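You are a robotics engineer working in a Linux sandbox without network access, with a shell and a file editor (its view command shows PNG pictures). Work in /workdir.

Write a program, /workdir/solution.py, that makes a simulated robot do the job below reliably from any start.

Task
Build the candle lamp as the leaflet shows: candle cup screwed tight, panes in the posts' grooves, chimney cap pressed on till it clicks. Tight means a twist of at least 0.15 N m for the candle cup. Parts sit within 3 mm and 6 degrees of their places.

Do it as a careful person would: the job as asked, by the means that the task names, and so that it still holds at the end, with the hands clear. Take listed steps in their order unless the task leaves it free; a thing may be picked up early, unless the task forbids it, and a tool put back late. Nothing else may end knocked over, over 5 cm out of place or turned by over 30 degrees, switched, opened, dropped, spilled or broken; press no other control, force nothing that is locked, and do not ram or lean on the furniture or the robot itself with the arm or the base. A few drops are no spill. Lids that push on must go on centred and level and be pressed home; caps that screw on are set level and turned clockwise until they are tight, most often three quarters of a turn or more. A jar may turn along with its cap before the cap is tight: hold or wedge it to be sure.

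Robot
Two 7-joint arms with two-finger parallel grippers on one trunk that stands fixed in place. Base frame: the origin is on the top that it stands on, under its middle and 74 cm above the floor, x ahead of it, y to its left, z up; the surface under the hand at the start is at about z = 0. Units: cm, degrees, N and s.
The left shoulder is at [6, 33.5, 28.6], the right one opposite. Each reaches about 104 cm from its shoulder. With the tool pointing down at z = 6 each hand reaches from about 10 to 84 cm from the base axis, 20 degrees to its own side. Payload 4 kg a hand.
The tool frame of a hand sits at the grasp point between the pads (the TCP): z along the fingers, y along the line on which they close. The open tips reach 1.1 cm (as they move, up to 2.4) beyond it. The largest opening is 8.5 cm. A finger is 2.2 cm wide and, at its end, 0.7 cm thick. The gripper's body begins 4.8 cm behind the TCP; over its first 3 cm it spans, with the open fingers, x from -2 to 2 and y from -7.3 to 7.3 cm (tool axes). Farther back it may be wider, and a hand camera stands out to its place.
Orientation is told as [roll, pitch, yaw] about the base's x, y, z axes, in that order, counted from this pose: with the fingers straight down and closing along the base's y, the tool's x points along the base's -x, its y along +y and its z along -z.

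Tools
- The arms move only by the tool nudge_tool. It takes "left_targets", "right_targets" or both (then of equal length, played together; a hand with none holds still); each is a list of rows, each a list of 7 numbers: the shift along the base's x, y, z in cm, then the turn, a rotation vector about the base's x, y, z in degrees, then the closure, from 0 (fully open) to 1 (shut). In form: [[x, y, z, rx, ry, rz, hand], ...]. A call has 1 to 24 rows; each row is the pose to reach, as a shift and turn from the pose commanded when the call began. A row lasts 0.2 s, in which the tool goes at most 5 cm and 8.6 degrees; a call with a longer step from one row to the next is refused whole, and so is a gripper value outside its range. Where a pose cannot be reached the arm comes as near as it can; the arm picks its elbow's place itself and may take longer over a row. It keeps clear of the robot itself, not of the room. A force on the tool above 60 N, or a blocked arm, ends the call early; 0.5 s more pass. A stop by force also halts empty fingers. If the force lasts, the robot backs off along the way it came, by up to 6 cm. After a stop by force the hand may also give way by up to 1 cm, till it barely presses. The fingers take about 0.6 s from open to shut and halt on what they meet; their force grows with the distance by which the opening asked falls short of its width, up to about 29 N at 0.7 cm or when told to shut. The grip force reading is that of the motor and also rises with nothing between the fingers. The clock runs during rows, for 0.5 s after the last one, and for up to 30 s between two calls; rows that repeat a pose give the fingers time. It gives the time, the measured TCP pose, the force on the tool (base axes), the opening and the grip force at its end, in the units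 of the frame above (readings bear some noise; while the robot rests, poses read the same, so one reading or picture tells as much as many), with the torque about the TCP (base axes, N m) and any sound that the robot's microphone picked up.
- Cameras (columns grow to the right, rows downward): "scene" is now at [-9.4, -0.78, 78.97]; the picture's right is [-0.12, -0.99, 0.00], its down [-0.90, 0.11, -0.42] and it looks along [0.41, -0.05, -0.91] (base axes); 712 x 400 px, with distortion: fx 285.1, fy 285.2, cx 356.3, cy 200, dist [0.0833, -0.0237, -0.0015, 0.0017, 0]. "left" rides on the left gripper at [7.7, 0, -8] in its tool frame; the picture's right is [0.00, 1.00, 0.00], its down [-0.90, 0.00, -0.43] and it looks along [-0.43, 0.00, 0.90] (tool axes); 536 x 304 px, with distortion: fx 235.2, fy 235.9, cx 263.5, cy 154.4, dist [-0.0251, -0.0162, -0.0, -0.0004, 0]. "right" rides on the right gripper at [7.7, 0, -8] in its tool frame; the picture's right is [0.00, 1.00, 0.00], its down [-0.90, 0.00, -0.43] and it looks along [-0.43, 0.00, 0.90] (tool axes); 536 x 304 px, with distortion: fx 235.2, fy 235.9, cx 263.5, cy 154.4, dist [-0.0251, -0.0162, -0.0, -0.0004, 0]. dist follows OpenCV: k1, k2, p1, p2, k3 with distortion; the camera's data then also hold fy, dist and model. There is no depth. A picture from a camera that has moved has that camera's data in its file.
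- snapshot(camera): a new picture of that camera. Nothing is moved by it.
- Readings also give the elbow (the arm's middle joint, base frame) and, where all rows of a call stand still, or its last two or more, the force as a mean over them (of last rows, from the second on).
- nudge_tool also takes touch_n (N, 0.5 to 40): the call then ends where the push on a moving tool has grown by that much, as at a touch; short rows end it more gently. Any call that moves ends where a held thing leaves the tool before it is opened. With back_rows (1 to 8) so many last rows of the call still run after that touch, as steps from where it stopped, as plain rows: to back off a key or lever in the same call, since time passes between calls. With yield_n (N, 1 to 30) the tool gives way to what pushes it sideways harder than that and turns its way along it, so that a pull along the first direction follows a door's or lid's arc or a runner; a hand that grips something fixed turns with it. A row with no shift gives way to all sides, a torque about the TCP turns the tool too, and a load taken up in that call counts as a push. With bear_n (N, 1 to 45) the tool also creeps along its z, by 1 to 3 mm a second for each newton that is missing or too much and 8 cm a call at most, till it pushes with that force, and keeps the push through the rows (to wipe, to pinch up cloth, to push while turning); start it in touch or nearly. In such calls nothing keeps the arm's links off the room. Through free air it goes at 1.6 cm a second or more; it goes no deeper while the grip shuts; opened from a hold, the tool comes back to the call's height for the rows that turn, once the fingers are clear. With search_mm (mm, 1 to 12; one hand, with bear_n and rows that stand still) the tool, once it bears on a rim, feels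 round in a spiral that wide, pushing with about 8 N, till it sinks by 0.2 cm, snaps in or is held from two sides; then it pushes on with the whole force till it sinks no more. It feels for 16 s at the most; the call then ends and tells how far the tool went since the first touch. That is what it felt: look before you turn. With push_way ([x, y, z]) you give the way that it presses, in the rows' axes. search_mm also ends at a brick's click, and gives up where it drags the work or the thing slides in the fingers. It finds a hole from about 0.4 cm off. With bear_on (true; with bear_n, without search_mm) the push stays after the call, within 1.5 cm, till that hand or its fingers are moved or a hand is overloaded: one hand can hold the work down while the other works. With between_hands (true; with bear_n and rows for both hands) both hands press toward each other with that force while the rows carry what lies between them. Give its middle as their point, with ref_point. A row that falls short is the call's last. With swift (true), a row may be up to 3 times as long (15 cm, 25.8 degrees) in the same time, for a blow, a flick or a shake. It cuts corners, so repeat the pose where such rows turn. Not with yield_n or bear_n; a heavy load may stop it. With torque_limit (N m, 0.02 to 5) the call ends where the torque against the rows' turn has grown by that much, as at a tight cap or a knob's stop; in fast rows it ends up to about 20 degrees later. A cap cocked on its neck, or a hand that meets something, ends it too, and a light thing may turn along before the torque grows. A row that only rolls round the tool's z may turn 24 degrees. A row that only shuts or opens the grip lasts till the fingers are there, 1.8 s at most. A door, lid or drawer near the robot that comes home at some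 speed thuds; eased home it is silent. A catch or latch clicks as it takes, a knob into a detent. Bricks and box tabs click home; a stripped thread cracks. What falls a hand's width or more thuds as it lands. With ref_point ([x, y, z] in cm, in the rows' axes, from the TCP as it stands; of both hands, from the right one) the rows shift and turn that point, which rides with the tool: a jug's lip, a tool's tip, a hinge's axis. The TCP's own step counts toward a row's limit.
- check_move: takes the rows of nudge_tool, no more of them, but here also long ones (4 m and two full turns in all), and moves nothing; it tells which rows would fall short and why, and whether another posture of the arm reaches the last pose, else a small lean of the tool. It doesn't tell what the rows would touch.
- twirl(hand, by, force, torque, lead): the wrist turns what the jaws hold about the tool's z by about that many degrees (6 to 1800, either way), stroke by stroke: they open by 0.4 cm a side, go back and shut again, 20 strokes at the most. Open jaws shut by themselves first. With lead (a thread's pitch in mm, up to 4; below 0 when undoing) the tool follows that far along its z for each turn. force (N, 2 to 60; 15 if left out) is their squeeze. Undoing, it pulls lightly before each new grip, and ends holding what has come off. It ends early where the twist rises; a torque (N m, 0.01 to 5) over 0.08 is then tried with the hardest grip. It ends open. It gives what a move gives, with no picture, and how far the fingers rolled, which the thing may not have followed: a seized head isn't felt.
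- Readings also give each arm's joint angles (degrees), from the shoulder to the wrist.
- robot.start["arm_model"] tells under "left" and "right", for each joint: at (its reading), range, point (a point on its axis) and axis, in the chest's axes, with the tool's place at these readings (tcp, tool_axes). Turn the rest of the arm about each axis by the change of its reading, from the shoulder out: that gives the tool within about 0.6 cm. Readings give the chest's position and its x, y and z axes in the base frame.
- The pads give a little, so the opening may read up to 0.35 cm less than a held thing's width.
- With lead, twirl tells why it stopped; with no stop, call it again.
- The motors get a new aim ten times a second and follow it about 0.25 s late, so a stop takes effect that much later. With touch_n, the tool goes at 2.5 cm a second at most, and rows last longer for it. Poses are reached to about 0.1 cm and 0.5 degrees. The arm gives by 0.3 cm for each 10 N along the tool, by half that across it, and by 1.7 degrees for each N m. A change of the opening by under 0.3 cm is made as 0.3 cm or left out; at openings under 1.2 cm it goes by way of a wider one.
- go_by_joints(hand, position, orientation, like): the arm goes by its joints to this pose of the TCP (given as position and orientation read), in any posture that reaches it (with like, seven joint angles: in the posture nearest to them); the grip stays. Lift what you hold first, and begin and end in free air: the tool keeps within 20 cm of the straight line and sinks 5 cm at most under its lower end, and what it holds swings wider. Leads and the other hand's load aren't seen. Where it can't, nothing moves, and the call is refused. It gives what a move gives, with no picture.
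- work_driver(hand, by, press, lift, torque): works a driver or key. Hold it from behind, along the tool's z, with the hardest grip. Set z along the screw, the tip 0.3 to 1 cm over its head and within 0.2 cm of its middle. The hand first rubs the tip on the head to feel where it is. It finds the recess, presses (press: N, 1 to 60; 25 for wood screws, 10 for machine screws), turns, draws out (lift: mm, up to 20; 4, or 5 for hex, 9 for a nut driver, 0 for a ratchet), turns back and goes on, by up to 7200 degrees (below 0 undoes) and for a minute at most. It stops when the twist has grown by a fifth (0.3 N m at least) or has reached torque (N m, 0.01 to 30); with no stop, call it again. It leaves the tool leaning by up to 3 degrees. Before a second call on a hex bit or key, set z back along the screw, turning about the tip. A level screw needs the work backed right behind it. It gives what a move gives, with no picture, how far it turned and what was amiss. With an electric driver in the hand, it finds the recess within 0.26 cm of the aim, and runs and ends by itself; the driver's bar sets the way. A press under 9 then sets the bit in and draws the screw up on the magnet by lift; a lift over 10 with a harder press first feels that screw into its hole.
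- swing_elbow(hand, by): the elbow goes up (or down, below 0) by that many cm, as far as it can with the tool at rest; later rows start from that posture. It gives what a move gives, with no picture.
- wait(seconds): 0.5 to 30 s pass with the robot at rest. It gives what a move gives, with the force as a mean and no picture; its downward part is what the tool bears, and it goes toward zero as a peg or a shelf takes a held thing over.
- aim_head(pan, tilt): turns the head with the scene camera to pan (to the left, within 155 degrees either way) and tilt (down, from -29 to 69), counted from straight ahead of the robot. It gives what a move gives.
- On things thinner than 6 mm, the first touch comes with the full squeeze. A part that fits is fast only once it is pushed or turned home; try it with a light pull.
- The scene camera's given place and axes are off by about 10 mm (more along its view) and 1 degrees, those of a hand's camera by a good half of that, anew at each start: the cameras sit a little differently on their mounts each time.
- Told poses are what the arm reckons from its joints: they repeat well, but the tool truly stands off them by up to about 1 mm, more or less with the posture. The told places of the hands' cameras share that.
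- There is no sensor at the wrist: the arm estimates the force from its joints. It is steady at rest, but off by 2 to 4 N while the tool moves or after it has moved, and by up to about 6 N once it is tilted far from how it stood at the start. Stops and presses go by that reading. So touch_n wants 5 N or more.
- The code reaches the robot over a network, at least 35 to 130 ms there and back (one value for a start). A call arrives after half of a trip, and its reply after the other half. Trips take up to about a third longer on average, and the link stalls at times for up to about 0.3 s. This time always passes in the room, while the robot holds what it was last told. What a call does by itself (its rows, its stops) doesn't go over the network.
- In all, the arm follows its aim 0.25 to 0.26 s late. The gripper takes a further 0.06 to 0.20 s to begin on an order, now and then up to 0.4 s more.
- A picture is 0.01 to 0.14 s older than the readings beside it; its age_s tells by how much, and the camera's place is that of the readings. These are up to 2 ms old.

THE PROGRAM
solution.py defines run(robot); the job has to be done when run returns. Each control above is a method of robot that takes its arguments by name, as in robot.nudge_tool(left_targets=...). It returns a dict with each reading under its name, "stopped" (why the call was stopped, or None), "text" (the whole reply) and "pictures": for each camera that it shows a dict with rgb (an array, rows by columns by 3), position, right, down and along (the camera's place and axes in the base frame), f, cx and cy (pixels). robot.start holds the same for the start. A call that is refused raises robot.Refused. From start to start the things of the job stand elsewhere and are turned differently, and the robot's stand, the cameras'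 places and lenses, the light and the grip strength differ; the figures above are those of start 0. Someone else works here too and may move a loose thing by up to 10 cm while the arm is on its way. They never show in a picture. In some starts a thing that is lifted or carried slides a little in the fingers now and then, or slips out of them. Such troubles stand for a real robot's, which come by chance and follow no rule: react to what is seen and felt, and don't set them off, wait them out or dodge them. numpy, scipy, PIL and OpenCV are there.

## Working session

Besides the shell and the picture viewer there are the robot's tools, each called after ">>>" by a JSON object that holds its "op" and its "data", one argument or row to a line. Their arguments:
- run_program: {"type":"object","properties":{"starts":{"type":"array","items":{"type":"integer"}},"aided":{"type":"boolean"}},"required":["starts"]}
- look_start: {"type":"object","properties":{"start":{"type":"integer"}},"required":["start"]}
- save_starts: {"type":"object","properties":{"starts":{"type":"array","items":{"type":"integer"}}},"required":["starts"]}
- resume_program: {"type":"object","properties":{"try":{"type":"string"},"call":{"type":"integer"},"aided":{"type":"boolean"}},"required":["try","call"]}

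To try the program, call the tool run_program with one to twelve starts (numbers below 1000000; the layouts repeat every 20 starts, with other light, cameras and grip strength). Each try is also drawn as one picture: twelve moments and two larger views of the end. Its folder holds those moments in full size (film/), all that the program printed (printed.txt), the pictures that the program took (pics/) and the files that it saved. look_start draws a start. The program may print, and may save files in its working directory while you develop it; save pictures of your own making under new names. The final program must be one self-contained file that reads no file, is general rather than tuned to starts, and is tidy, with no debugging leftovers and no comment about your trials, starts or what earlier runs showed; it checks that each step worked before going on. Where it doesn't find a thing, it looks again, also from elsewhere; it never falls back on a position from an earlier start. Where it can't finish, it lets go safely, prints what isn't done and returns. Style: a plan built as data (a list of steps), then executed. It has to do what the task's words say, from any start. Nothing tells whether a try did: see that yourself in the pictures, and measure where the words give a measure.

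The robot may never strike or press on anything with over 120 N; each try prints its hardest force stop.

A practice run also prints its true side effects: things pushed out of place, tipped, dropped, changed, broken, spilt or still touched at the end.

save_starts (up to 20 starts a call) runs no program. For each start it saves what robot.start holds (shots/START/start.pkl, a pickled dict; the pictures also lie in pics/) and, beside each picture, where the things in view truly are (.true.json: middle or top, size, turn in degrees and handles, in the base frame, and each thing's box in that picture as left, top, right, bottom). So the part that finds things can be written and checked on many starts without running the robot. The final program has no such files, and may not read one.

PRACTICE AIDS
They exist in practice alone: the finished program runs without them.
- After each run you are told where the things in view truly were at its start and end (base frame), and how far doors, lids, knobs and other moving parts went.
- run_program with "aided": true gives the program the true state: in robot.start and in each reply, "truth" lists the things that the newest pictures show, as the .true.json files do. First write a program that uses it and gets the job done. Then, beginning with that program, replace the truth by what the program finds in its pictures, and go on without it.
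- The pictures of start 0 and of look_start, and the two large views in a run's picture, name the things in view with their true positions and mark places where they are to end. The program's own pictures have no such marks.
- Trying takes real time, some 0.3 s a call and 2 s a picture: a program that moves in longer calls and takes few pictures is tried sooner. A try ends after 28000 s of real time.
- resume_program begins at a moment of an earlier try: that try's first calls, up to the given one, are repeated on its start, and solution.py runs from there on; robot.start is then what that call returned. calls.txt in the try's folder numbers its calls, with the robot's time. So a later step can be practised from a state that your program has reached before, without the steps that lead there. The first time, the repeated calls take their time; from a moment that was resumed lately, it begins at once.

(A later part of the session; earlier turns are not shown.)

```bash
cd /workdir && cat src/b2_view.py src/c_arm.py
```

```text
# ---------------------------------------------------------------- pictures and fitting shapes to them

def finger_shape(opening):
    """Boxes in the tool frame that cover the fingers as the hand's camera sees them."""
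    y, tip, hand = opening / 2, tip_length(opening), Shape()
    for s in (-1, 1):
        hand.solid(ring(2.4, 1.5, tip - 3.9, at=(0, s * (y + 0.7))), ring(2.4, 0.9, tip + 0.1, at=(0, s * (y + 0.4))), '')
        hand.solid(ring(4.0, 8.0, -7.5, at=(0, s * 4.2)), ring(3.2, 3.0, tip - 3.6, at=(0, s * (y + 1.4))), '')
    return hand


def tones_of(colours, table):
    """Brightness, redness and yellowness against the table's colour; shade is warmer than full light."""
    ratio = np.log((colours.clip(0) + 6) / (table + 6))
    mix = np.array([[1 / 3, 1, 0], [1 / 3, -1, 1], [1 / 3, 0, -1]]) + np.array([0, 0.06, 0.11]) / 3
    return (ratio @ mix).astype(np.float32)


class View:
    """A picture with its camera; mount is the part that stands for the error of the camera's told pose."""

    def __init__(self, picture, mount, hand=None):
        self.rgb, self.mount = picture['rgb'], mount
        self.hand = hand                        # the tool's pose and the opening, for a hand's camera
        self.lens = np.array([picture['f'], picture.get('fy', picture['f'])]), np.array([picture['cx'], picture['cy']])
        self.bend = np.array(picture.get('dist', np.zeros(5)), float)
        self.told = np.eye(4)
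        axes = np.array([picture['right'], picture['down'], picture['along']], float).T
        self.told[:3, :3], self.told[:3, 3] = Rotation.from_matrix(axes).as_matrix(), picture['position']
        self.fingers = [] if hand is None else [Part('fingers', hand[0], shape=finger_shape(hand[1]))]

    @property
    def at(self):
        return self.told @ self.mount.local

    def pixels(self, points, frame=np.eye(4)):
        """Where points given in that frame show; those behind or far beside the camera fall outside."""
        q = carry(inv(self.at) @ frame, points)
        xy = np.clip(q[..., :2] / np.maximum(q[..., 2:], 1e-3), -1.7, 1.7)
        x, y = xy[..., 0], xy[..., 1]
        k1, k2, p1, p2, k3 = self.bend
        r = np.minimum(x * x + y * y, 3.0)
        scale = 1 + r * (k1 + r * (k2 + r * k3))
        bent = np.stack([x * scale + 2 * p1 * x * y + p2 * (r + 2 * x * x),
                         y * scale + 2 * p2 * x * y + p1 * (r + 2 * y * y)], -1)
        return bent * self.lens[0] + self.lens[1]

    def inside(self, uv, margin=2):
        return ((uv > margin) & (uv < np.array(self.rgb.shape[1::-1]) - 1 - margin)).all(-1)

    def colours(self, uv, image=None):
        image = self.rgb.astype(np.float32) if image is None else image
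        grid = uv.reshape(-1, uv.shape[-2], 2).astype(np.float32)
        out = cv2.remap(image, grid, None, cv2.INTER_CUBIC, borderMode=cv2.BORDER_REPLICATE)
        return out.reshape(uv.shape[:-1] + image.shape[2:])

    def sees(self, points, things):
        """Which of the points are in the picture and not hidden by the fingers or the things."""
        seen = self.inside(self.pixels(points))
        for thing in things + self.fingers:
            index = np.flatnonzero(seen)
            back = inv(thing.at)
            start, eye = carry(back, points[index]), (back @ self.at)[:3, 3]
            for planes in thing.shape.solids if len(index) else ():
                depth = planes[:, 3] - 0.03 - start @ planes[:, :3].T
                rate = (eye - start) @ planes[:, :3].T
                share = depth / np.where(np.abs(rate) < 1e-9, 1e-9, rate)
                enter = np.where(rate < 0, share, 0).max(1)
                leave = np.where(rate >= 0, share, 1).min(1)
                seen[index[enter < leave]] = False
        return seen

    def covered_by(self, things):
        """The pixels in which these things or the fingers show."""
        mask = np.zeros(self.rgb.shape[:2], np.uint8)
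        for thing in things + self.fingers:
            for corners in thing.shape.corners:
                if thing in self.fingers or carry(inv(self.at) @ thing.at, corners)[:, 2].min() > 1:
                    cv2.fillConvexPoly(mask, cv2.convexHull(np.rint(self.pixels(corners, thing.at)).astype(np.int32)), 1)
        return mask > 0

    def from_above(self, image, z, hidden):
        """The image laid on the map at this height, and the cells that it shows."""
        uv = self.pixels(np.stack([MAP_X, MAP_Y, np.full(MAP_X.shape, z)], -1))
        return self.colours(uv, image), self.inside(uv) & (self.colours(uv, hidden.astype(np.float32)) < 0.1)

    @cached_property
    def tones(self):
        return tones_of(cv2.GaussianBlur(self.rgb.astype(np.float32), (0, 0), 0.7), self.mount.table)

    def visible_edges(self, part, things):
        edges, frame = part.shape.edges, part.at
        sight = unit((inv(frame) @ self.at)[:3, 3] - edges[:, :3])
        front, other = (edges[:, 6:9] * sight).sum(1) > 0, (edges[:, 9:12] * sight).sum(1) > 0
        keep = np.where(edges[:, 12] > 0, front != other, front | other)
        edges = edges[keep & (np.abs((edges[:, 3:6] * sight).sum(1)) < 0.985)]
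        return edges[self.sees(carry(frame, edges[:, :3]), things)]

    def steps_near(self, edges, frame, reach):
        """For each edge point: its pixel, its normal, and the offsets and strengths of colour steps along that."""
        uv = self.pixels(edges[:, :3], frame)
        along = unit(self.pixels(edges[:, :3] + 0.01 * edges[:, 3:6], frame) - uv)
        normal = np.c_[along[:, 1], -along[:, 0]]
        offsets = np.arange(-np.ceil(reach) - 2, np.ceil(reach) + 2.1, 0.5)
        line = uv[:, None] + offsets[:, None] * normal[:, None]
        strip = self.colours(np.stack([line + k * along[:, None] for k in (-1, 0, 1)])).mean(0)
        change = (strip[:, 3:] + strip[:, 2:-1] - strip[:, 1:-2] - strip[:, :-3]) / 2
        size = norm(change)
        left, middle, right = size[:, :-2], size[:, 1:-1], size[:, 2:]
        where = offsets[2:-3] + 0.25 + 0.25 * (left - right) / np.minimum(left - 2 * middle + right, -1e-6)
        contrast = middle / (norm(strip[:, 2:-3] + strip[:, 3:-2]) / 2 + 40)
        wrong_way = change[:, 1:-1].sum(-1) * edges[:, 13:] < 0
        strength = np.clip((contrast - 0.02) / 0.1, 0, 1) * (middle >= left) * (middle > right)
        strength = strength * np.where(wrong_way, 0.1, 1) * self.inside(line[:, 2:-3], 1)
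        best = np.argsort(-strength * (1 + contrast), 1)[:, :3 + int(reach) // 2]
        return uv, normal, np.take_along_axis(where, best, 1), np.take_along_axis(strength, best, 1)


def agreement(moves, offsets, strengths, blur):
    """How well each colour step agrees with its edge point, once that has moved so far along its normal."""
    return strengths * np.exp(-0.5 * ((offsets - moves[..., None]) / blur) ** 2)


def fit(views, things, free, search=True, parts=None):
    """Moves the free parts until their edges lie on those in the views, and gives the share that then does.

    free maps a part to how unsure its pose is: along its own x, y and z, and in yaw, pitch and roll.
    """
    parts = parts or [thing for thing in things if any(thing.rides_on(moved) for moved in free)]
    first = {part: part.local for part in free}
    axes = [(part, k, doubt[k]) for part, doubt in free.items() for k in range(6) if doubt[k]]
    random = np.random.default_rng(0)

    def put(x):
        change = {part: np.zeros(6) for part in free}
        for (part, k, doubt), value in zip(axes, x):
            change[part][k] = doubt * value
        for part in free:
            part.local = first[part] @ pose(*change[part])

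    x, share = np.zeros(len(axes)), 0.0
    for spread in (1.0, 0.3, 0, 0) if search else (0, 0):
        groups = [(view, part, view.visible_edges(part, things)) for view in views for part in parts]
        groups += [(view, Part('pads', view.hand[0]), SHAPES['pads'].edges)
                   for view in views if view.mount in free and view.hand[1] < 0.05]
        groups = [group for group in groups if len(group[2])]
        if not groups:
            return 0.0
        spots = []
        for nudge in np.vstack([0.01 * np.eye(len(x)), 0 * x]):
            put(x + nudge)
            spots.append(np.vstack([view.pixels(edges[:, :3], part.at) for view, part, edges in groups]))
        rates = (np.array(spots[:-1]) - spots[-1]) / 0.01
        reach = float(np.clip(2.2 * spread * np.percentile(np.sqrt((rates ** 2).sum((0, 2)) / 2), 80), 3, 24))
        found = [view.steps_near(edges, part.at, reach) for view, part, edges in groups]
        _, normals, offsets, strengths = (np.concatenate(column) for column in zip(*found))
        J = (rates * normals).sum(-1).T
        weight = min(1.0, 60 / len(J))
        tries = np.zeros((1, len(x)))
        if spread:
            tries = random.normal(size=(1200, len(x))) * spread * random.uniform(0.2, 1.3, (1200, 1))
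            some = slice(None, None, 1 + len(J) // 250)
            merit = agreement(tries @ J[some].T, offsets[some], strengths[some], max(1.2, reach / 8)).max(-1).mean(-1)
            tries = np.vstack([tries[np.argsort(-merit)[:10]], 0 * x])
        for blur in (1.5, 1.2, 0.9, 0.7, 0.6, 0.6):
            match = agreement(tries @ J.T, offsets, strengths, blur)
            match = weight * match / (match.sum(-1, keepdims=True) + 0.1) / 0.35 ** 2
            stiffness = np.einsum('tn,ni,nj->tij', match.sum(-1), J, J) + np.eye(len(x))
            tries = np.linalg.solve(stiffness, ((match * offsets).sum(-1) @ J - x)[..., None])[..., 0]
        shares = agreement(tries @ J.T, offsets, strengths, 0.7).max(-1).mean(-1)
        best = (shares - 0.004 * ((x + tries) ** 2).sum(1)).argmax()
        x, share = x + tries[best], shares[best]
        put(x)
    return float(share)

# ---------------------------------------------------------------- the arms

SHOULDER = {'left': np.array([6.0, 33.5, 28.6]), 'right': np.array([6.0, -33.5, 28.6])}
UPPER_ARM, FOREARM, HAND = 42.08, 31.43, 30.95
JOINT_LIMITS = np.array([[-175, 175], [-126, 126], [-175, 175], [2, 145], [-175, 175], [-117, 117], [-175, 175]])
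FULL_OPENING = 8.5


def posture(side, T, swivel=8.0):
    """Joint angles, elbow and wrist for tool poses, with the elbow up and swung a little outward."""
    mirror = np.array([1.0, -1.0 if side == 'left' else 1.0, 1.0])
    R = T[..., :3, :3] * mirror[:, None] * mirror
    reach = T[..., :3, 3] * mirror - HAND * R[..., 2] - SHOULDER['right']
    span = norm(reach)[..., None]
    q4 = np.degrees(np.arccos(np.clip((span[..., 0] ** 2 - UPPER_ARM ** 2 - FOREARM ** 2)
                                      / (2 * UPPER_ARM * FOREARM), -1, 1)))
    ahead = reach / span
    up = unit([0, 0, 1.0] - ahead[..., 2:] * ahead)
    along = np.minimum((span ** 2 + UPPER_ARM ** 2 - FOREARM ** 2) / (2 * span), UPPER_ARM)
    swing = np.cos(np.radians(swivel)) * up + np.sin(np.radians(swivel)) * np.cross(ahead, up)
    elbow = along * ahead + np.sqrt(UPPER_ARM ** 2 - along ** 2) * swing
    q1 = np.degrees(np.arctan2(elbow[..., 1], elbow[..., 0]))
    q2 = np.degrees(np.arccos(np.clip(elbow[..., 2] / UPPER_ARM, -1, 1)))
    backward = np.abs(wrap(q1 - np.degrees(np.arctan2(reach[..., 1], reach[..., 0])))) > 100
    q1, q2 = np.where(backward, wrap(q1 + 180), q1), np.where(backward, -q2, q2)
    upper = pose(yaw=q1, pitch=q2)[..., :3, :3]
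    fore = np.einsum('...ij,...i->...j', upper, reach - elbow)
    q3 = -np.degrees(np.arctan2(fore[..., 1], fore[..., 0]))
    W = np.swapaxes(upper @ pose(yaw=-q3, pitch=q4)[..., :3, :3], -1, -2) @ R * [-1, -1, 1]
    q5 = -np.degrees(np.arctan2(W[..., 1, 2], W[..., 0, 2]))
    q6 = np.degrees(np.arccos(np.clip(W[..., 2, 2], -1, 1)))
    q7 = -np.degrees(np.arctan2(W[..., 2, 1], -W[..., 2, 0]))
    return (np.stack([q1, q2, q3, q4, q5, q6, q7], -1),
            (elbow + SHOULDER['right']) * mirror, (reach + SHOULDER['right']) * mirror)


def joint_slack(side, T):
    """How much of a comfortable distance from its limits the tightest joint keeps: 1 is all, below 0 none."""
    q = posture(side, T)[0]
    low = np.array([-165, -115, -165, 14, -125, 12, -166])
    high = np.array([165, 115, 165, 143.5, 125, 114, 166])
    ease = np.array([20, 15, 20, 16, 40, 20, 25])
    ease_high = np.array([20, 15, 20, 5, 40, 10, 25])
    return np.minimum(np.minimum((q - low) / ease, (high - q) / ease_high).min(-1), 1.0)


def links(side, T):
    """Points along the forearm and the hand for tool poses."""
    _, elbow, wrist = posture(side, T)
    share = np.linspace(0, 1, 5)[:, None]
    elbow, wrist, tcp = elbow[..., None, :], wrist[..., None, :], T[..., None, :3, 3]
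    return np.concatenate([elbow + share * (wrist - elbow), wrist + share[1:] * (tcp - wrist)], -2)


def tip_length(opening):
    """How far the finger tips stand beyond the TCP."""
    return -3.27 + np.sqrt(5.712 ** 2 - (opening / 2 - 0.49) ** 2)


def between(A, B, step=4.8, turn=8.3, yaw_laps=0):
    """Poses from A (left out) to B in even steps; yaw_laps adds whole turns about the vertical."""
    a, b = unpose(A @ DOWN), unpose(B @ DOWN)
    change = np.r_[b[:3] - a[:3], wrap(b[3:] - a[3:]) + [360 * yaw_laps, 0, 0]]
    count = max(1, int(np.ceil(max(norm(change[:3]) / step, norm(change[3:]) / turn) - 1e-6)))
    return list(pose(*(a + np.arange(1, count + 1)[:, None] / count * change).T) @ DOWN)


class Arm:
    """One arm: its readings, the pose last commanded, and what it holds."""

    def __init__(self, robot, side):
        self.robot, self.side = robot, side
        self.mount = Part('mount', np.eye(4))   # how its camera's true pose differs from the told one
        self.held = None                        # the part in the fingers
        self.failures = []                      # tool poses that it has not reached or that did not work
        self.sounds = []
        self.read(robot.start)
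        self.aim = self.at.copy()
        self.opening = self.width

    def read(self, reply):
        roll, pitch, yaw = reply[self.side + '_orientation']
        self.at = pose(*reply[self.side + '_position'], yaw, pitch, roll) @ DOWN
        self.width = reply[self.side + '_grip_width']
        self.force = np.array(reply[self.side + '_contact_force'], float)
        self.joints = np.array(reply[self.side + '_joint angles'], float)
        self.elbow = np.array(reply[self.side + '_elbow'], float)
        if reply.get('heard'):
            self.sounds.append(str(reply['heard']))

    def play(self, poses, **options):
        """Runs through the poses, one a row. Gives None, or 'touch', 'short' or 'stop' if it ended early."""
        poses = list(poses)
        closure = float(np.clip(1 - self.opening / FULL_OPENING, 0, 1))
        while poses:
            rows, turned, last = [], 0.0, self.aim
            for T in poses[:24]:
                turned += norm(turn_between(last, T))
                if turned > 175:
                    break
                rows.append([*map(float, np.r_[T[:3, 3] - self.aim[:3, 3], turn_between(self.aim, T)]), closure])
                last = T
            reply = self.robot.nudge_tool(**{self.side + '_targets': rows}, **options)
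            self.read(reply)
            if reply['stopped'] and "on the row's line" in reply['stopped']:
                way = last[:3, 3] - self.aim[:3, 3]
                got = (self.at[:3, 3] - self.aim[:3, 3]) @ way / max(way @ way, 1e-9)
                self.aim = shifted(self.aim, *(got * way))
                return 'touch'
            if reply['stopped'] or any('out of reach' in key for key in reply):
                self.aim = self.at.copy()
                if self.held and 'left the tool' in (reply['stopped'] or ''):
                    raise Slipped('the %s slipped out' % self.held.kind)
                return 'stop' if reply['stopped'] else 'short'
            self.aim, poses = last, poses[len(rows):]
        return None

    def move(self, T, step=4.8, settle=0, **options):
        return self.play(between(self.aim, T, step) + [T] * settle, **options)

    def rise(self, dz, step=4.8, **options):
        return self.move(shifted(self.aim, dz=dz), step, **options)

    def grip(self, opening):
        self.opening = opening
        return self.play([self.aim])

    def raise_elbow(self):
        """Turning the hand swings the elbow aside; this puts it back up."""
        sunk = posture(self.side, self.aim)[1][2] - self.elbow[2]
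        if sunk > 2.5:
            self.read(self.robot.swing_elbow(hand=self.side, by=float(sunk)))

    def look(self):
        picture = self.robot.snapshot(camera=self.side)['pictures'][self.side]
        return View(picture, self.mount, (self.at, self.width))

    def jump(self, T):
        """Goes by the joints, which also gives the arm its usual posture."""
        x, y, z, yaw, pitch, roll = map(float, unpose(T @ DOWN))
        try:
            reply = self.robot.go_by_joints(hand=self.side, position=[x, y, z], orientation=[roll, pitch, yaw],
                                            like=[float(q) for q in posture(self.side, T)[0]])
        except self.robot.Refused:
            return False
        self.read(reply)
        arrived = not reply['stopped'] and norm(self.at[:3, 3] - T[:3, 3]) < 0.4
        self.aim = T.copy() if arrived else self.at.copy()
        return arrived
```

```bash
cd /workdir && cat src/d_space.py src/e_find.py
```

```text
# ---------------------------------------------------------------- free space and travel

CELL = 0.5
TALLEST = 26.5      # the height of the leaflets
MAP_X, MAP_Y = np.meshgrid(np.arange(-25, 75, CELL), np.arange(-100, 100, CELL), indexing='ij')


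def body_heights():
    """The robot's own mast and arm columns as a height map."""
    heights = np.zeros(MAP_X.shape)
    heights[np.hypot(MAP_X - 1, MAP_Y) < 6.5] = 12
    heights[(MAP_X < 9) & (MAP_X > -12) & (np.abs(MAP_Y) < 3.5)] = 14
    pole = (MAP_X < 4) & (MAP_X > -12) & (np.abs(MAP_Y) < 2.5)
    heights[pole] = 14 + 5 * (4 - MAP_X[pole])
    for shoulder in SHOULDER.values():
        heights[np.hypot(MAP_X - shoulder[0], MAP_Y - shoulder[1]) < 5.2] = 36
    return heights


def heights_of(things):
    heights = np.zeros(MAP_X.shape)
    for thing in things:
        for corners in thing.shape.corners:
            points = carry(thing.at, corners)
            cells = np.rint((points[:, 1::-1] - [MAP_Y[0, 0], MAP_X[0, 0]]) / CELL * 16).astype(np.int32)
            outline = cv2.fillConvexPoly(np.zeros(MAP_X.shape, np.uint8), cv2.convexHull(cells), 1, shift=4)
            heights = np.maximum(heights, outline * points[:, 2].max())
    return heights


def hand_balls(opening):
    """Balls (x, y, z, radius) in the tool frame that cover fingers, gripper, camera and wrist."""
    y, tip = opening / 2, tip_length(opening)
    pivot = np.array([0, 5.2 + 0.08 * opening, -6.6 - 0.2 * opening, 1.6])
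    knuckle = np.array([0, y + 2.1, tip - 5.5, 1.4])
    half = [(x, y + 0.35, tip - 0.4, 0.4) for x in (-0.7, 0, 0.7)]
    half += [(x, y + 0.68, tip - back, 0.7) for x in (-0.45, 0.45) for back in (1.3, 2.4, 3.6)]
    half += [knuckle, (knuckle + pivot) / 2, pivot, (0, 1.6, -6.8, 2), (0, 2.2, -8.5, 2.1),
             (7.9, 1.2, -9.9, 1.9), (6.2, 2.5, -15.2, 2)]
    middle = [(-4.3, 0, -9.6, 1.9), (5.3, 0, -11.5, 1), (0, 0, -12, 4.2), (0, 0, -16, 4), (0, 0, -20, 4),
              (0, 0, -25, 4.6), (0, 0, -31, 5)]
    return np.vstack([half, np.array(half) * [1, -1, 1, 1], middle])


class Space:
    """Distances to what stands on the table, from a map of its heights."""

    def __init__(self, heights):
        heights = np.ceil(np.minimum(heights, 60) * 2) / 2
        heights = np.where(heights > 22, np.ceil(heights / 3) * 3, heights)
        self.levels = np.unique(heights[heights > 0])
        self.gaps = np.stack([cv2.distanceTransform((heights < level).astype(np.uint8), cv2.DIST_L2, 5)
                              for level in self.levels], -1) * CELL - CELL / 2

    def clearance(self, T, balls, table=True):
        """The smallest gap between the balls, riding with each tool pose, and the table or anything on it."""
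        points = carry(T, balls[:, :3])
        i = np.clip(np.rint((points[..., 0] - MAP_X[0, 0]) / CELL).astype(int), 0, MAP_X.shape[0] - 1)
        j = np.clip(np.rint((points[..., 1] - MAP_Y[0, 0]) / CELL).astype(int), 0, MAP_X.shape[1] - 1)
        beside, above = self.gaps[i, j], (points[..., 2:] - self.levels).astype(np.float32)
        gap = np.where(beside > 0, np.hypot(beside, np.maximum(above, 0)), np.maximum(above, -1)).min(-1)
        gap = np.where(table | (balls[:, 3] > 1), np.minimum(gap, points[..., 2]), gap)
        return (gap - balls[:, 3]).min(-1)


def routes(start, goal, height, side):
    """Ways from start to goal that rise to this height, cross over and come down."""
    up = shifted(start, dz=max(0.0, height - start[2, 3]))
    over = shifted(goal, dz=max(0.0, height - goal[2, 3]))
    first = between(start, up) + [up] if up[2, 3] > start[2, 3] + 0.5 else []
    last = [over] + between(over, goal) if over[2, 3] > goal[2, 3] + 0.5 else []
    up, over = (up if first else start), (over if last else goal)
    chord = (over - up)[:2, 3]
    across = unit(np.array([-chord[1], chord[0]]))
    for laps in (0, -1, 1):
        for bulge in (0, 7, -7, 15, -15) if norm(chord) > 12 else (0,):
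            middle = np.array(between(up, over, 4.8 / (1 + 3.2 * abs(bulge) / max(norm(chord), 1)), yaw_laps=laps))
            share = np.arange(1, len(middle) + 1) / len(middle)
            middle[:, :2, 3] += bulge * np.sin(np.pi * share)[:, None] * across
            yield np.array(first + list(middle) + last), len(first), len(first) + len(middle)


def best_route(arm, goal, space, balls):
    """The shortest of the ways that keep clear of everything and within the joints' limits, and its fault."""
    best = (np.inf, None)
    ends = min(space.clearance(np.array([arm.aim, goal]), balls).min(), 2.0)
    lowest = min(arm.aim[2, 3], goal[2, 3])
    for height in np.arange(lowest, max(arm.aim[2, 3], goal[2, 3], 42) + 1, 3.0):
        for path, begin, end in routes(arm.aim, goal, height, arm.side):
            if len(path) * 0.02 > best[0]:
                continue
            rolls = np.r_[arm.joints[6], posture(arm.side, path)[0][:, 6]]
            slack = joint_slack(arm.side, path).min() - (np.abs(np.diff(rolls)).max() > 120) * 5
            gaps = space.clearance(path, balls)
            wanted = np.full(len(path), ends - 0.1)
            wanted[begin:end - 1] = 2.5
            fault = max(0.0, (wanted - gaps).max()) + 3 * max(0.0, -slack)
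            cost = fault + len(path) * 0.02
            if cost < best[0]:
                best = (cost, path, gaps.min(), slack)
    return best[1:]


def make_room(other, arm, path, space):
    """Moves the other arm to its own side if this path comes near it."""
    busy = links(arm.side, path[::2]).reshape(-1, 3)

    def distance(T):
        return norm(links(other.side, T)[..., None, :] - busy).min((-1, -2))

    if distance(other.aim) > 22:
        return
    outward = 1 if other.side == 'left' else -1
    bearing = outward * np.arange(10, 131, 15.0)
    x, y, _ = SHOULDER[other.side]
    spots = pose(x + 30 * np.cos(np.radians(bearing)), y + 30 * np.sin(np.radians(bearing)), 38, bearing + 180) @ DOWN
    merit = np.minimum(distance(spots), 30) - 0.02 * np.abs(bearing)
    if merit.max() > distance(other.aim) + 2:
        travel(other, spots[merit.argmax()], space)


def travel(arm, goal, space, other=None):
    """Takes the tool, and what it holds, to the goal through free air."""
    balls = hand_balls(max(arm.opening, arm.width))
    if arm.held:
        shape = arm.held.shape
        points = np.vstack([shape.edges[::5, :3]] + [corners[::1 + len(corners) // 16] for corners in shape.corners])
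        balls = np.vstack([balls, np.c_[carry(inv(arm.at) @ arm.held.at, points), np.full(len(points), 0.1)]])
    path, _, slack = best_route(arm, goal, space, balls)
    if other is not None:
        make_room(other, arm, path, space)
    if slack > -0.3:
        ended = arm.play(list(path) + [goal])
        if ended is None:
            return arm.raise_elbow()
        if ended == 'stop':
            raise Trouble('the %s arm was stopped on its way' % arm.side)
    height = 27 - min(0.0, (carry(arm.aim, balls[:, :3])[:, 2] - arm.aim[2, 3]).min())
    arm.rise(max(0.0, height - arm.aim[2, 3]))
    for above in (height, height - 4, height - 8):
        if arm.jump(shifted(goal, dz=max(0.0, above - goal[2, 3]))) and arm.move(goal, settle=1) is None:
            return
    raise Trouble('the %s arm cannot get there' % arm.side)



# ---------------------------------------------------------------- finding the parts

TONES = {       # the least and the most brightness, redness and yellowness, against the table's
    'wood': ((-0.35, 0.085, 0.19), (0.8, 0.25, 0.45)),
    'rack': ((-1.3, 0.05, -0.1), (0.22, 0.8, 1.5)),
    'brass': ((-1.3, -0.2, 0.4), (1.3, 0.25, 1.3)),
    'gleam': ((0.5, -0.4, -0.1), (1.5, 0.12, 1.3)),
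    'white': ((0.32, -0.3, -0.2), (1.5, 0.0, 0.12)),
    'grey': ((-1.1, -0.2, -0.35), (0.35, -0.035, 0.0)),
    'table': ((-1.1, -0.045, -0.1), (0.42, 0.055, 0.13)),
}
LOOKS = {       # tones, the height at which they are looked for, outline there, symmetry
    'foot': (['wood'], 2.0, ring(11.4, 11.4, 0), 90),
    'frame': (['wood'], 1.2, ring(11.4, 11.4, 0), 90),
    'post rack': (['rack'], 2.4, ring(19, 7.5, 0), 180),
    'pane rack': (['rack'], 2.8, ring(20, 9, 0), 180),
    'roof': (['grey'], 1.0, ring(12.4, 12.4, 0), 90),
    'candle': (['white'], 4.3, circle(2.0, 0), 0),
    'cap': (['brass', 'gleam'], 1.3, circle(4.4, 0), 0),
    'dish': (['brass', 'gleam'], 0.7, circle(4.5, 0), 0),
    'cup': (['brass', 'gleam'], 2.6, circle(2.7, 0), 0),
}


def likeness(tones, names):
    """From 0 to 1: how much each pixel has one of these tones."""
    soft = np.array([0.15, 0.03, 0.05], np.float32)
    return np.max([np.clip(np.minimum(tones - TONES[name][0], TONES[name][1] - tones) / soft + 0.5, 0, 1).prod(-1)
                   for name in names], 0).astype(np.float32)


def measure_table(views):
    """Tells each camera the colour that the table has in its pictures."""
    for mount in {view.mount for view in views}:
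        samples = []
        for view in views:
            if view.mount is mount:
                image, seen = view.from_above(view.rgb.astype(np.float32), 0, view.covered_by([]))
                samples.append(image[seen & (MAP_X > 2) & (MAP_X < 45)])
        samples = np.vstack(samples)
        hues = tones_of(samples, np.median(samples, 0))[:, 1:] / [0.02, 0.04]
        close = norm(hues[::len(hues) // 100 + 1, None] - hues) < 1
        mount.table = np.median(samples[close[close.sum(1).argmax()]], 0)


def tone_map(views, names, z, things=()):
    """For each map cell: how much it has these tones at this height, and how many views show it."""
    total, count = np.zeros(MAP_X.shape, np.float32), np.zeros(MAP_X.shape, np.float32)
    for view in views:
        image, seen = view.from_above(likeness(view.tones, names), z, view.covered_by(list(things)))
        total, count = total + image * seen, count + seen
    return total / (count + 0.2), count


def stencil(outline, yaw, middle):
    """A filter that gives the mean within an outline less that around it; its middle has a weight of its own."""
    size = int((norm(outline).max() + 1.5) / CELL)
    grid = np.stack(np.meshgrid(*[np.arange(-size, size + 1) * CELL] * 2, indexing='ij'), -1)
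    outline = carry(pose(yaw=yaw), outline)[:, :2]
    way = unit(np.roll(outline, -1, 0) - outline)
    beyond = ((grid[..., None, :] - outline) * np.c_[way[:, 1], -way[:, 0]]).sum(-1).max(-1)
    within = np.where(beyond < -3.3, middle, 1.0) * (beyond < -0.1)
    around = (beyond > 0.3) & (beyond < 1.4)
    return (within / within.clip(0).sum() - 0.7 * around / around.sum()).astype(np.float32)


def candidates(views, kind, things, region, count=4):
    """The poses in the region at which the tones best suit this kind of part, each with its merit."""
    names, z, outline, symmetry = LOOKS[kind]
    tones = tone_map(views, names, z, things)[0]
    yaws = np.arange(0, symmetry, 7.5) if symmetry else [0.0]
    middle = {'foot': 5.0, 'frame': -3.0}.get(kind, 1.0)
    merits = np.array([cv2.filter2D(tones, -1, stencil(outline, yaw, middle)) for yaw in yaws]) * region
    for _ in range(count):
        k, i, j = np.unravel_index(merits.argmax(), merits.shape)
        if merits[k, i, j] > 0.25:
            yield pose(MAP_X[i, j], MAP_Y[i, j], 0, yaws[k]), float(merits[k, i, j])
        merits[:, np.hypot(MAP_X - MAP_X[i, j], MAP_Y - MAP_Y[i, j]) < norm(outline).min() + 1] = 0


def on_table(kind, doubt):
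    """How unsure the pose of a part is that stands on the table."""
    return [doubt, doubt, 0, 10 * doubt if LOOKS[kind][3] else 0, 0, 0]


def relocate(views, part, others, group, region, doubt=0.4):
    """Puts the part, with the group that it carries, where the views show it standing. False if they do not."""
    best, found, old = 0.25, None, part.local
    symmetry = LOOKS[part.kind][3]
    rival, lead = {'dish': ('cap', -0.1), 'cap': ('dish', 0.1)}.get(part.kind, (None, 0))
    for where, merit in candidates(views, part.kind, others, region):
        if merit ** 0.5 < best:
            break
        turned = wrap(unpose(where)[3] - unpose(old)[3], symmetry or 360)
        part.local = pose(*where[:3, 3], unpose(old)[3] + turned)
        share = fit(views, others + group, {part: on_table(part.kind, doubt)})
        if share * merit ** 0.5 > best:
            double = Part(rival, where)
            if not rival or share > fit(views, others + [double], {double: on_table(rival, doubt)}) + lead:
                best, found = share * merit ** 0.5, part.local
                print('  found',part.kind,found[:2,3],round(merit,2),round(share,2)) #DEV
    part.local = old if found is None else found
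    return found is not None


def find(views, kind, things, region, doubt=0.4):
    """The part of this kind that stands in the region, followed by what it holds; empty if there is none."""
    part = Part(kind, np.eye(4))
    held, places = RACKED.get(kind, (None, []))
    group = [part] + [Part(held, place, part) for place in places]
    return group if relocate(views, part, things, group, region, doubt) else []


def turn_post(views, things, post):
    """Turns a post so that its grooves lie where the views so far show a dark line. True if that changed it."""
    lines = np.stack(np.broadcast_arrays(0.91, np.linspace(-0.7, 0.7, 15)[:, None], np.arange(3.0, 12.1)), -1)
    for quarter, dips in enumerate(post.dips):
        points = carry(post.at @ pose(yaw=90 * quarter), lines)
        for view in views:
            sight = unit((inv(post.at @ pose(0, 0, 8, 90 * quarter)) @ view.at)[:2, 3])
            seen = view.sees(points[2::5].reshape(-1, 3), things).reshape(3, -1).all(0)
            if sight[0] > 0.5 and seen.sum() >= 3:
                grey = np.log(view.colours(view.pixels(points)).sum(-1).clip(0) + 20)[:, seen]
                banks = np.minimum(np.maximum.accumulate(grey, 0), np.maximum.accumulate(grey[::-1], 0)[::-1])
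                dips.append(np.median((banks - grey)[4:11].max(0)))
    darkness = np.array([np.mean(np.minimum(dips + [0.15], 0.4)) for dips in post.dips])
    print('   grooves', darkness, [len(d) for d in post.dips]) #DEV
    quarters = (darkness + np.roll(darkness, -1)).argmax()
    post.local, post.dips = post.local @ pose(yaw=90 * quarters), post.dips[quarters:] + post.dips[:quarters]
    return quarters != 0


def calibrate(views, plates):
    """Finds how the hands' cameras truly sit, from the corners of square plates that many views show."""
    sightings = []
    for plate in plates:
        corners = plate.shape.corners[0]
        for view in views:
            copy = Part(plate.kind, plate.at)
            if view.sees(carry(plate.at, corners), []).mean() > 0.7:
                if fit([view], [copy], {copy: [1.0, 1.0, 0.8, 3, 0, 0]}) > 0.55:
                    sightings.append((view, plate, corners, view.pixels(corners, copy.at)))
    mounts = list({view.mount: None for view in views})
    first = [plate.local for plate in plates]

    def misses(x):
        for k, mount in enumerate(mounts):
            mount.local = pose(*x[6 * k:6 * k + 6])
        for plate, start, (dx, dy, yaw) in zip(plates, first, x[6 * len(mounts):].reshape(-1, 3)):
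            plate.local = start @ pose(dx, dy, 0, yaw)
        return np.concatenate([(view.pixels(corners, plate.at) - uv).ravel() for view, plate, corners, uv in sightings]
                              + [x[:6 * len(mounts)] * 2, x * 0.01])

    misses(least_squares(misses, np.zeros(6 * len(mounts) + 3 * len(plates)), loss='soft_l1').x)


def clutter_heights(views, things):
    """A height map, on the safe side, of all that is on the table besides these things."""
    table, count = tone_map(views, ['table'], 0.5, things)
    explained = cv2.dilate(heights_of(things).astype(np.float32), np.ones((9, 9))) > 0
    explained |= (cv2.dilate(body_heights().astype(np.float32), np.ones((9, 9))) > 0) | (MAP_X < 0)
    busy = cv2.morphologyEx(((table < 0.2) & ~explained).astype(np.uint8), cv2.MORPH_OPEN, np.ones((4, 4))) > 0
    white = busy & (MAP_X > 25) & (tone_map(views, ['white'], 0.5, things)[0] > 0.3)
    labels, stats = cv2.connectedComponentsWithStats(white.astype(np.uint8))[1:3]
    leaflets = np.maximum.accumulate((labels > 0) & (stats[labels, cv2.CC_STAT_AREA] * CELL ** 2 > 30), 0)
    heights = np.where(leaflets, np.minimum(3.0 * CELL * np.cumsum(leaflets, 0), TALLEST), 18.0 * busy)
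    return np.where((count == 0) & ~explained, TALLEST, heights)
```

```bash
cd /workdir && cat src/f_bench.py src/g_choose.py
```

```text
# ---------------------------------------------------------------- what is known of the table

SURVEY_HEIGHT = 31.5
ROSETTE = [(0, 0, -110), (0, 0, 0), (0, 0, 110)]        # ahead, to the arm's own side, roll of the hand
AROUND = [(-11, 13, 100), (-8, 30, 0), (12, 24, -100), (14, 4, -20)]
FARTHER = [(18, 14, 110), (-20, 2, 0), (-22, 20, -90), (4, 36, 90), (20, 30, 0), (0, 14, -110)]


class Bench:
    """The arms, the parts as last seen, and the heights of everything else."""

    def __init__(self, robot):
        self.robot = robot
        self.arms = [Arm(robot, side) for side in SHOULDER]
        self.things = []
        self.just_found = None
        self.clutter = np.full(MAP_X.shape, TALLEST)
        self.middle = np.array([29.0, 0.0])

    def all_of(self, kind):
        return [thing for thing in self.things if thing.kind == kind]

    @property
    def foot(self):
        return self.all_of('foot')[0]

    def clicked(self):
        return any(word in sound for arm in self.arms for sound in arm.sounds for word in ('snap', 'click'))

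    def space(self, without=()):
        standing = [thing for thing in self.things
                    if thing not in without and not any(thing.rides_on(arm) for arm in self.arms)]
        return Space(np.max([self.clutter, body_heights(), heights_of(standing)], 0))

    def go(self, arm, goal):
        travel(arm, goal, self.space(), next(other for other in self.arms if other is not arm))

    def tour(self, arm, middle, spots):
        """Pictures from high above, taken at these spots around a point."""
        outward, shoulder, views = 1 if arm.side == 'left' else -1, SHOULDER[arm.side][:2], []
        for ahead, aside, roll in spots:
            way = middle + [ahead, outward * aside] - shoulder
            if norm(way) < 72 or (ahead, aside) == (0, 0):
                x, y = shoulder + unit(way) * np.clip(norm(way), 20, 58)
                bearing = np.degrees(np.arctan2(way[1], way[0]))
                arm.opening = arm.opening if arm.held else 0.0
                self.go(arm, pose(min(x, 50), y, SURVEY_HEIGHT, bearing + 180 + outward * roll) @ DOWN)
                views.append(arm.look())
        return views

    def region(self):
        return (MAP_X > -2) & (MAP_X < 60) & (np.abs(MAP_Y - self.middle[1]) < 48)

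    def find_kit(self):
        """Takes the foot, as the head sees it, for the middle of the kit; failing that, the point between the hands."""
        view = View(self.robot.start['pictures']['scene'], Part('mount', np.eye(4)))
        measure_table([view])
        feet = find([view], 'foot', [], (MAP_X > 0) & (MAP_X < 56), 1.0)
        self.middle[1] = feet[0].at[1, 3] if feet else np.mean([arm.at[1, 3] for arm in self.arms])

    def survey(self):
        """Finds every part, how the cameras sit, and what else is in the way."""
        self.find_kit()
        views = []
        for spots in (ROSETTE + AROUND, FARTHER):
            for arm in self.arms:
                views += self.tour(arm, self.middle, spots)
            self.take_stock(views)
            missing = [kind for kind in LOOKS if not self.all_of(kind)]
            if not missing:
                self.clutter = clutter_heights(views, self.things)
                return
        raise Trouble('cannot find the ' + ', '.join(missing))

    def take_stock(self, views):
        measure_table(views)
        things = []
        for kind in ('foot', 'frame'):
            things += [Part(kind, where) for where, _ in candidates(views, kind, things, self.region(), 1)]
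        calibrate(views, things)
        cameras = {arm.mount: [0.6] * 6 for arm in self.arms}
        fit(views, things, cameras | {plate: on_table(plate.kind, 0.3) for plate in things}, search=False)
        things = []
        for kind in LOOKS:
            things += find(views, kind, things, self.region())
        self.things = things
        for part in self.all_of('post'):
            turn_post(views, things, part)
            fit(views, things, {part: [0.05, 0.05, 0, 1, 0, 0]}, search=False)
        firm = [thing for thing in things if thing.kind in ('foot', 'frame', 'post rack')]
        fit(views, things, cameras | {thing: on_table(thing.kind, 0.3) for thing in firm}, search=False)
        for part in self.all_of('pane'):
            fit(views, things, {part: [0.06, 0.05, 0, 0.5, 0, 1.5]}, search=False)

    def find_again(self, part):
        """Looks for a part that is not where it was: around its old place first, then all over the kit."""
        print('  looking again for',part.kind) #DEV
        group = [thing for thing in self.things if thing.rides_on(part)]
        others = [thing for thing in self.things if thing not in group]
        old = part.at[:2, 3]
        nearer = sorted(self.arms, key=lambda arm: abs(norm(old - SHOULDER[arm.side][:2]) - 40) + 100 * bool(arm.held))
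        views = []
        for arm, middle, spots in [(nearer[0], old, ROSETTE)] + [(arm, self.middle, ROSETTE + AROUND)
                                                                 for arm in nearer if not arm.held]:
            views += self.tour(arm, middle, spots)
            if relocate(views, part, others, group, self.region()):
                self.just_found = part
                return
        raise Trouble('cannot find the %s again' % part.kind)


# ---------------------------------------------------------------- choosing arm and grasp

@dataclass
class Handling:
    """How one kind of part is gripped and put in."""
    width: float            # across the fingers
    height: float           # of the pinch above the part's bottom
    depth: float            # from the pinch to the finger tips
    spots: list             # x, y and yaw of the pinch on the part
    turns: list             # the turns about its seat in which the part fits
    entry: float            # how far above its seat it can first be blocked
    peek: tuple             # from there, the tool's step aside and up for a look at the seat
    room: float = 2.4       # by how much the fingers open wider than the part
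    catch: float = 0.35     # how far below the entry it is surely on its way in


ANY = list(range(0, 360, 20))
QUARTERS = [0, 90, 180, 270]
ROUND = [(0, 0, yaw) for yaw in ANY]
BARS = [(x, y, yaw + back) for x, y, yaw in [(0, 4.15, 0), (0, -4.15, 0), (4.15, 0, 90), (-4.15, 0, 90)]
        for back in (0, 180)]
HANDLING = {
    'dish': Handling(4.4, 0.85, 0.7, ROUND, ANY, 1.3, (0, 3)),
    'cup': Handling(2.7, 2.3, 1.0, ROUND, ANY, 0.8, (0, 3)),
    'candle': Handling(2.0, 3.3, 1.6, ROUND, ANY, 1.3, (0, 2)),
    'post': Handling(1.8, 10.8, 1.9, [(0, 0, yaw) for yaw in QUARTERS], [0], 1.1, (0, 2)),
    'pane': Handling(0.3, 9.4, 1.9, [(0, 0, 0), (0, 0, 180)], [0, 180], 12.6, (0, 2), 2.2, 10.5),
    'frame': Handling(3.1, 0.85, 0.7, BARS, QUARTERS, 1.1, (-10, 2), 1.8),
    'roof': Handling(3.0, 5.3, 1.2, ROUND, QUARTERS, 0.8, (12, 2)),
    'cap': Handling(4.38, 1.25, 1.05, ROUND, ANY, 1.0, (0, 4)),
}
LEANS = [0, -8, 8, -16, 16, -24, 24, -32, 32, -40]
STROKE_STEP = 8.0
BACK = pose(z=-8)           # from a grasp to the pose from which the part is looked at


def grasps(kind, lean):
    """The tool's poses in the part's frame; the finger tips stay clear of what the part stands on."""
    how, slant = HANDLING[kind], np.radians(abs(lean))
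    edge = min(0.6, abs(lean) / 40) if how.height < 2 else 0.0
    depth = min(how.depth, (how.height - 0.15 - (1.1 - edge) * np.sin(slant)) / np.cos(slant))
    x, y, yaw = np.array(how.spots, float).T
    return pose(x, y, how.height, yaw, lean) @ DOWN @ pose(np.sign(lean) * edge, 0, depth - tip_length(how.width))


def peek_pose(kind, seat, tool):
    """Where the tool looks at the seat from; it steps aside if the part would hide the seat."""
    aside, up = HANDLING[kind].peek
    toward_part = np.sign((inv(tool) @ seat)[..., 1, 3] + 0.5)
    return shifted(tool @ pose(y=abs(aside) * toward_part), dz=HANDLING[kind].entry + up)


def strain(arm, space, opening, poses):
    """How bad it is for the arm to be in all of these poses, one after the other."""
    poses = np.array(poses)
    slack = joint_slack(arm.side, poses).min(0)
    gap = space.clearance(poses, hand_balls(opening), table=False).min(0)
    again = sum((norm((poses - T)[..., :3, 3]) < 3) & (norm((poses - T)[..., :3, :3]).max(-1) < 0.4)
                for T in arm.failures + [pose(z=-99)]).max(0)
    return 4 * again + (1 - slack) + 30 * (slack < 0) + 1.5 * (1.5 - gap).clip(0) + 10 * (0.2 - gap).clip(0)


@dataclass
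class Choice:
    cost: float
    arm: Arm = None
    grasp: np.ndarray = None        # the tool in the part's frame
    turn: np.ndarray = None         # the part in its seat's frame


def choose(bench, part, seat, space, seat_space):
    """The arm, grasp and turn with which the part is best taken from where it is to this seat."""
    how, best = HANDLING[part.kind], Choice(np.inf)
    turns = pose(yaw=np.array(how.turns, float))
    for lean in LEANS:
        if abs(lean) / 10 > best.cost:
            break
        tools = grasps(part.kind, lean)
        picks, puts = part.at @ tools, seat @ turns[:, None] @ tools
        for arm in bench.arms:
            cost = abs(lean) / 10 + strain(arm, space, how.width + how.room, [picks, picks @ BACK, shifted(picks, dz=4)])
            cost = cost + strain(arm, seat_space, how.width + 1.2,
                                 [puts, puts @ BACK, peek_pose(part.kind, seat, puts), shifted(puts, dz=how.entry + 1)])
            turn, grasp = np.unravel_index(cost.argmin(), cost.shape)
            if cost.min() < best.cost:
                best = Choice(cost.min(), arm, tools[grasp], turns[turn])
    return best


def choose_stroke(bench, cup):
    """The arm, and its tool poses in the cup's frame from the start of a clockwise stroke to its end."""
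    space, best = bench.space([cup, cup.parent] + bench.all_of('dish')), (np.inf, None, None)
    for lean in LEANS:
        tools = pose(yaw=np.arange(720, -1, -STROKE_STEP)) @ grasps('cup', lean)[0]
        for arm in bench.arms:
            costs = strain(arm, space, 3.8, [cup.at @ tools])
            costs[1:] += 30 * (np.abs(np.diff(posture(arm.side, cup.at @ tools)[0][:, 6])) > 90)
            for rows in (22, 16, 11, 7):
                worst = np.lib.stride_tricks.sliding_window_view(costs, rows).max(1)
                cost = worst.min() + abs(lean) / 10 + (22 - rows) / 10
                if cost < best[0]:
                    best = (cost, arm, tools[worst.argmin():][:rows])
    return best[1:]


def choose_press(bench, cap):
    """The arm, and its tool pose in the cap's frame, with which the shut finger tips rest on the cap's peak."""
    leans, yaws = np.meshgrid(LEANS[:5], ANY)
    tools = pose(0, 0, 2.15, yaws.ravel(), leans.ravel()) @ DOWN @ pose(z=-tip_length(0))
    space = bench.space([cap, cap.parent])
    costs = np.array([np.abs(leans.ravel()) / 5 + strain(arm, space, 0, [cap.at @ tools, cap.at @ tools @ BACK])
                      + norm((cap.at @ tools - arm.aim)[:, :3]).sum(-1) / 100 for arm in bench.arms])
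    which, tool = np.unravel_index(costs.argmin(), costs.shape)
    return bench.arms[which], tools[tool]
```

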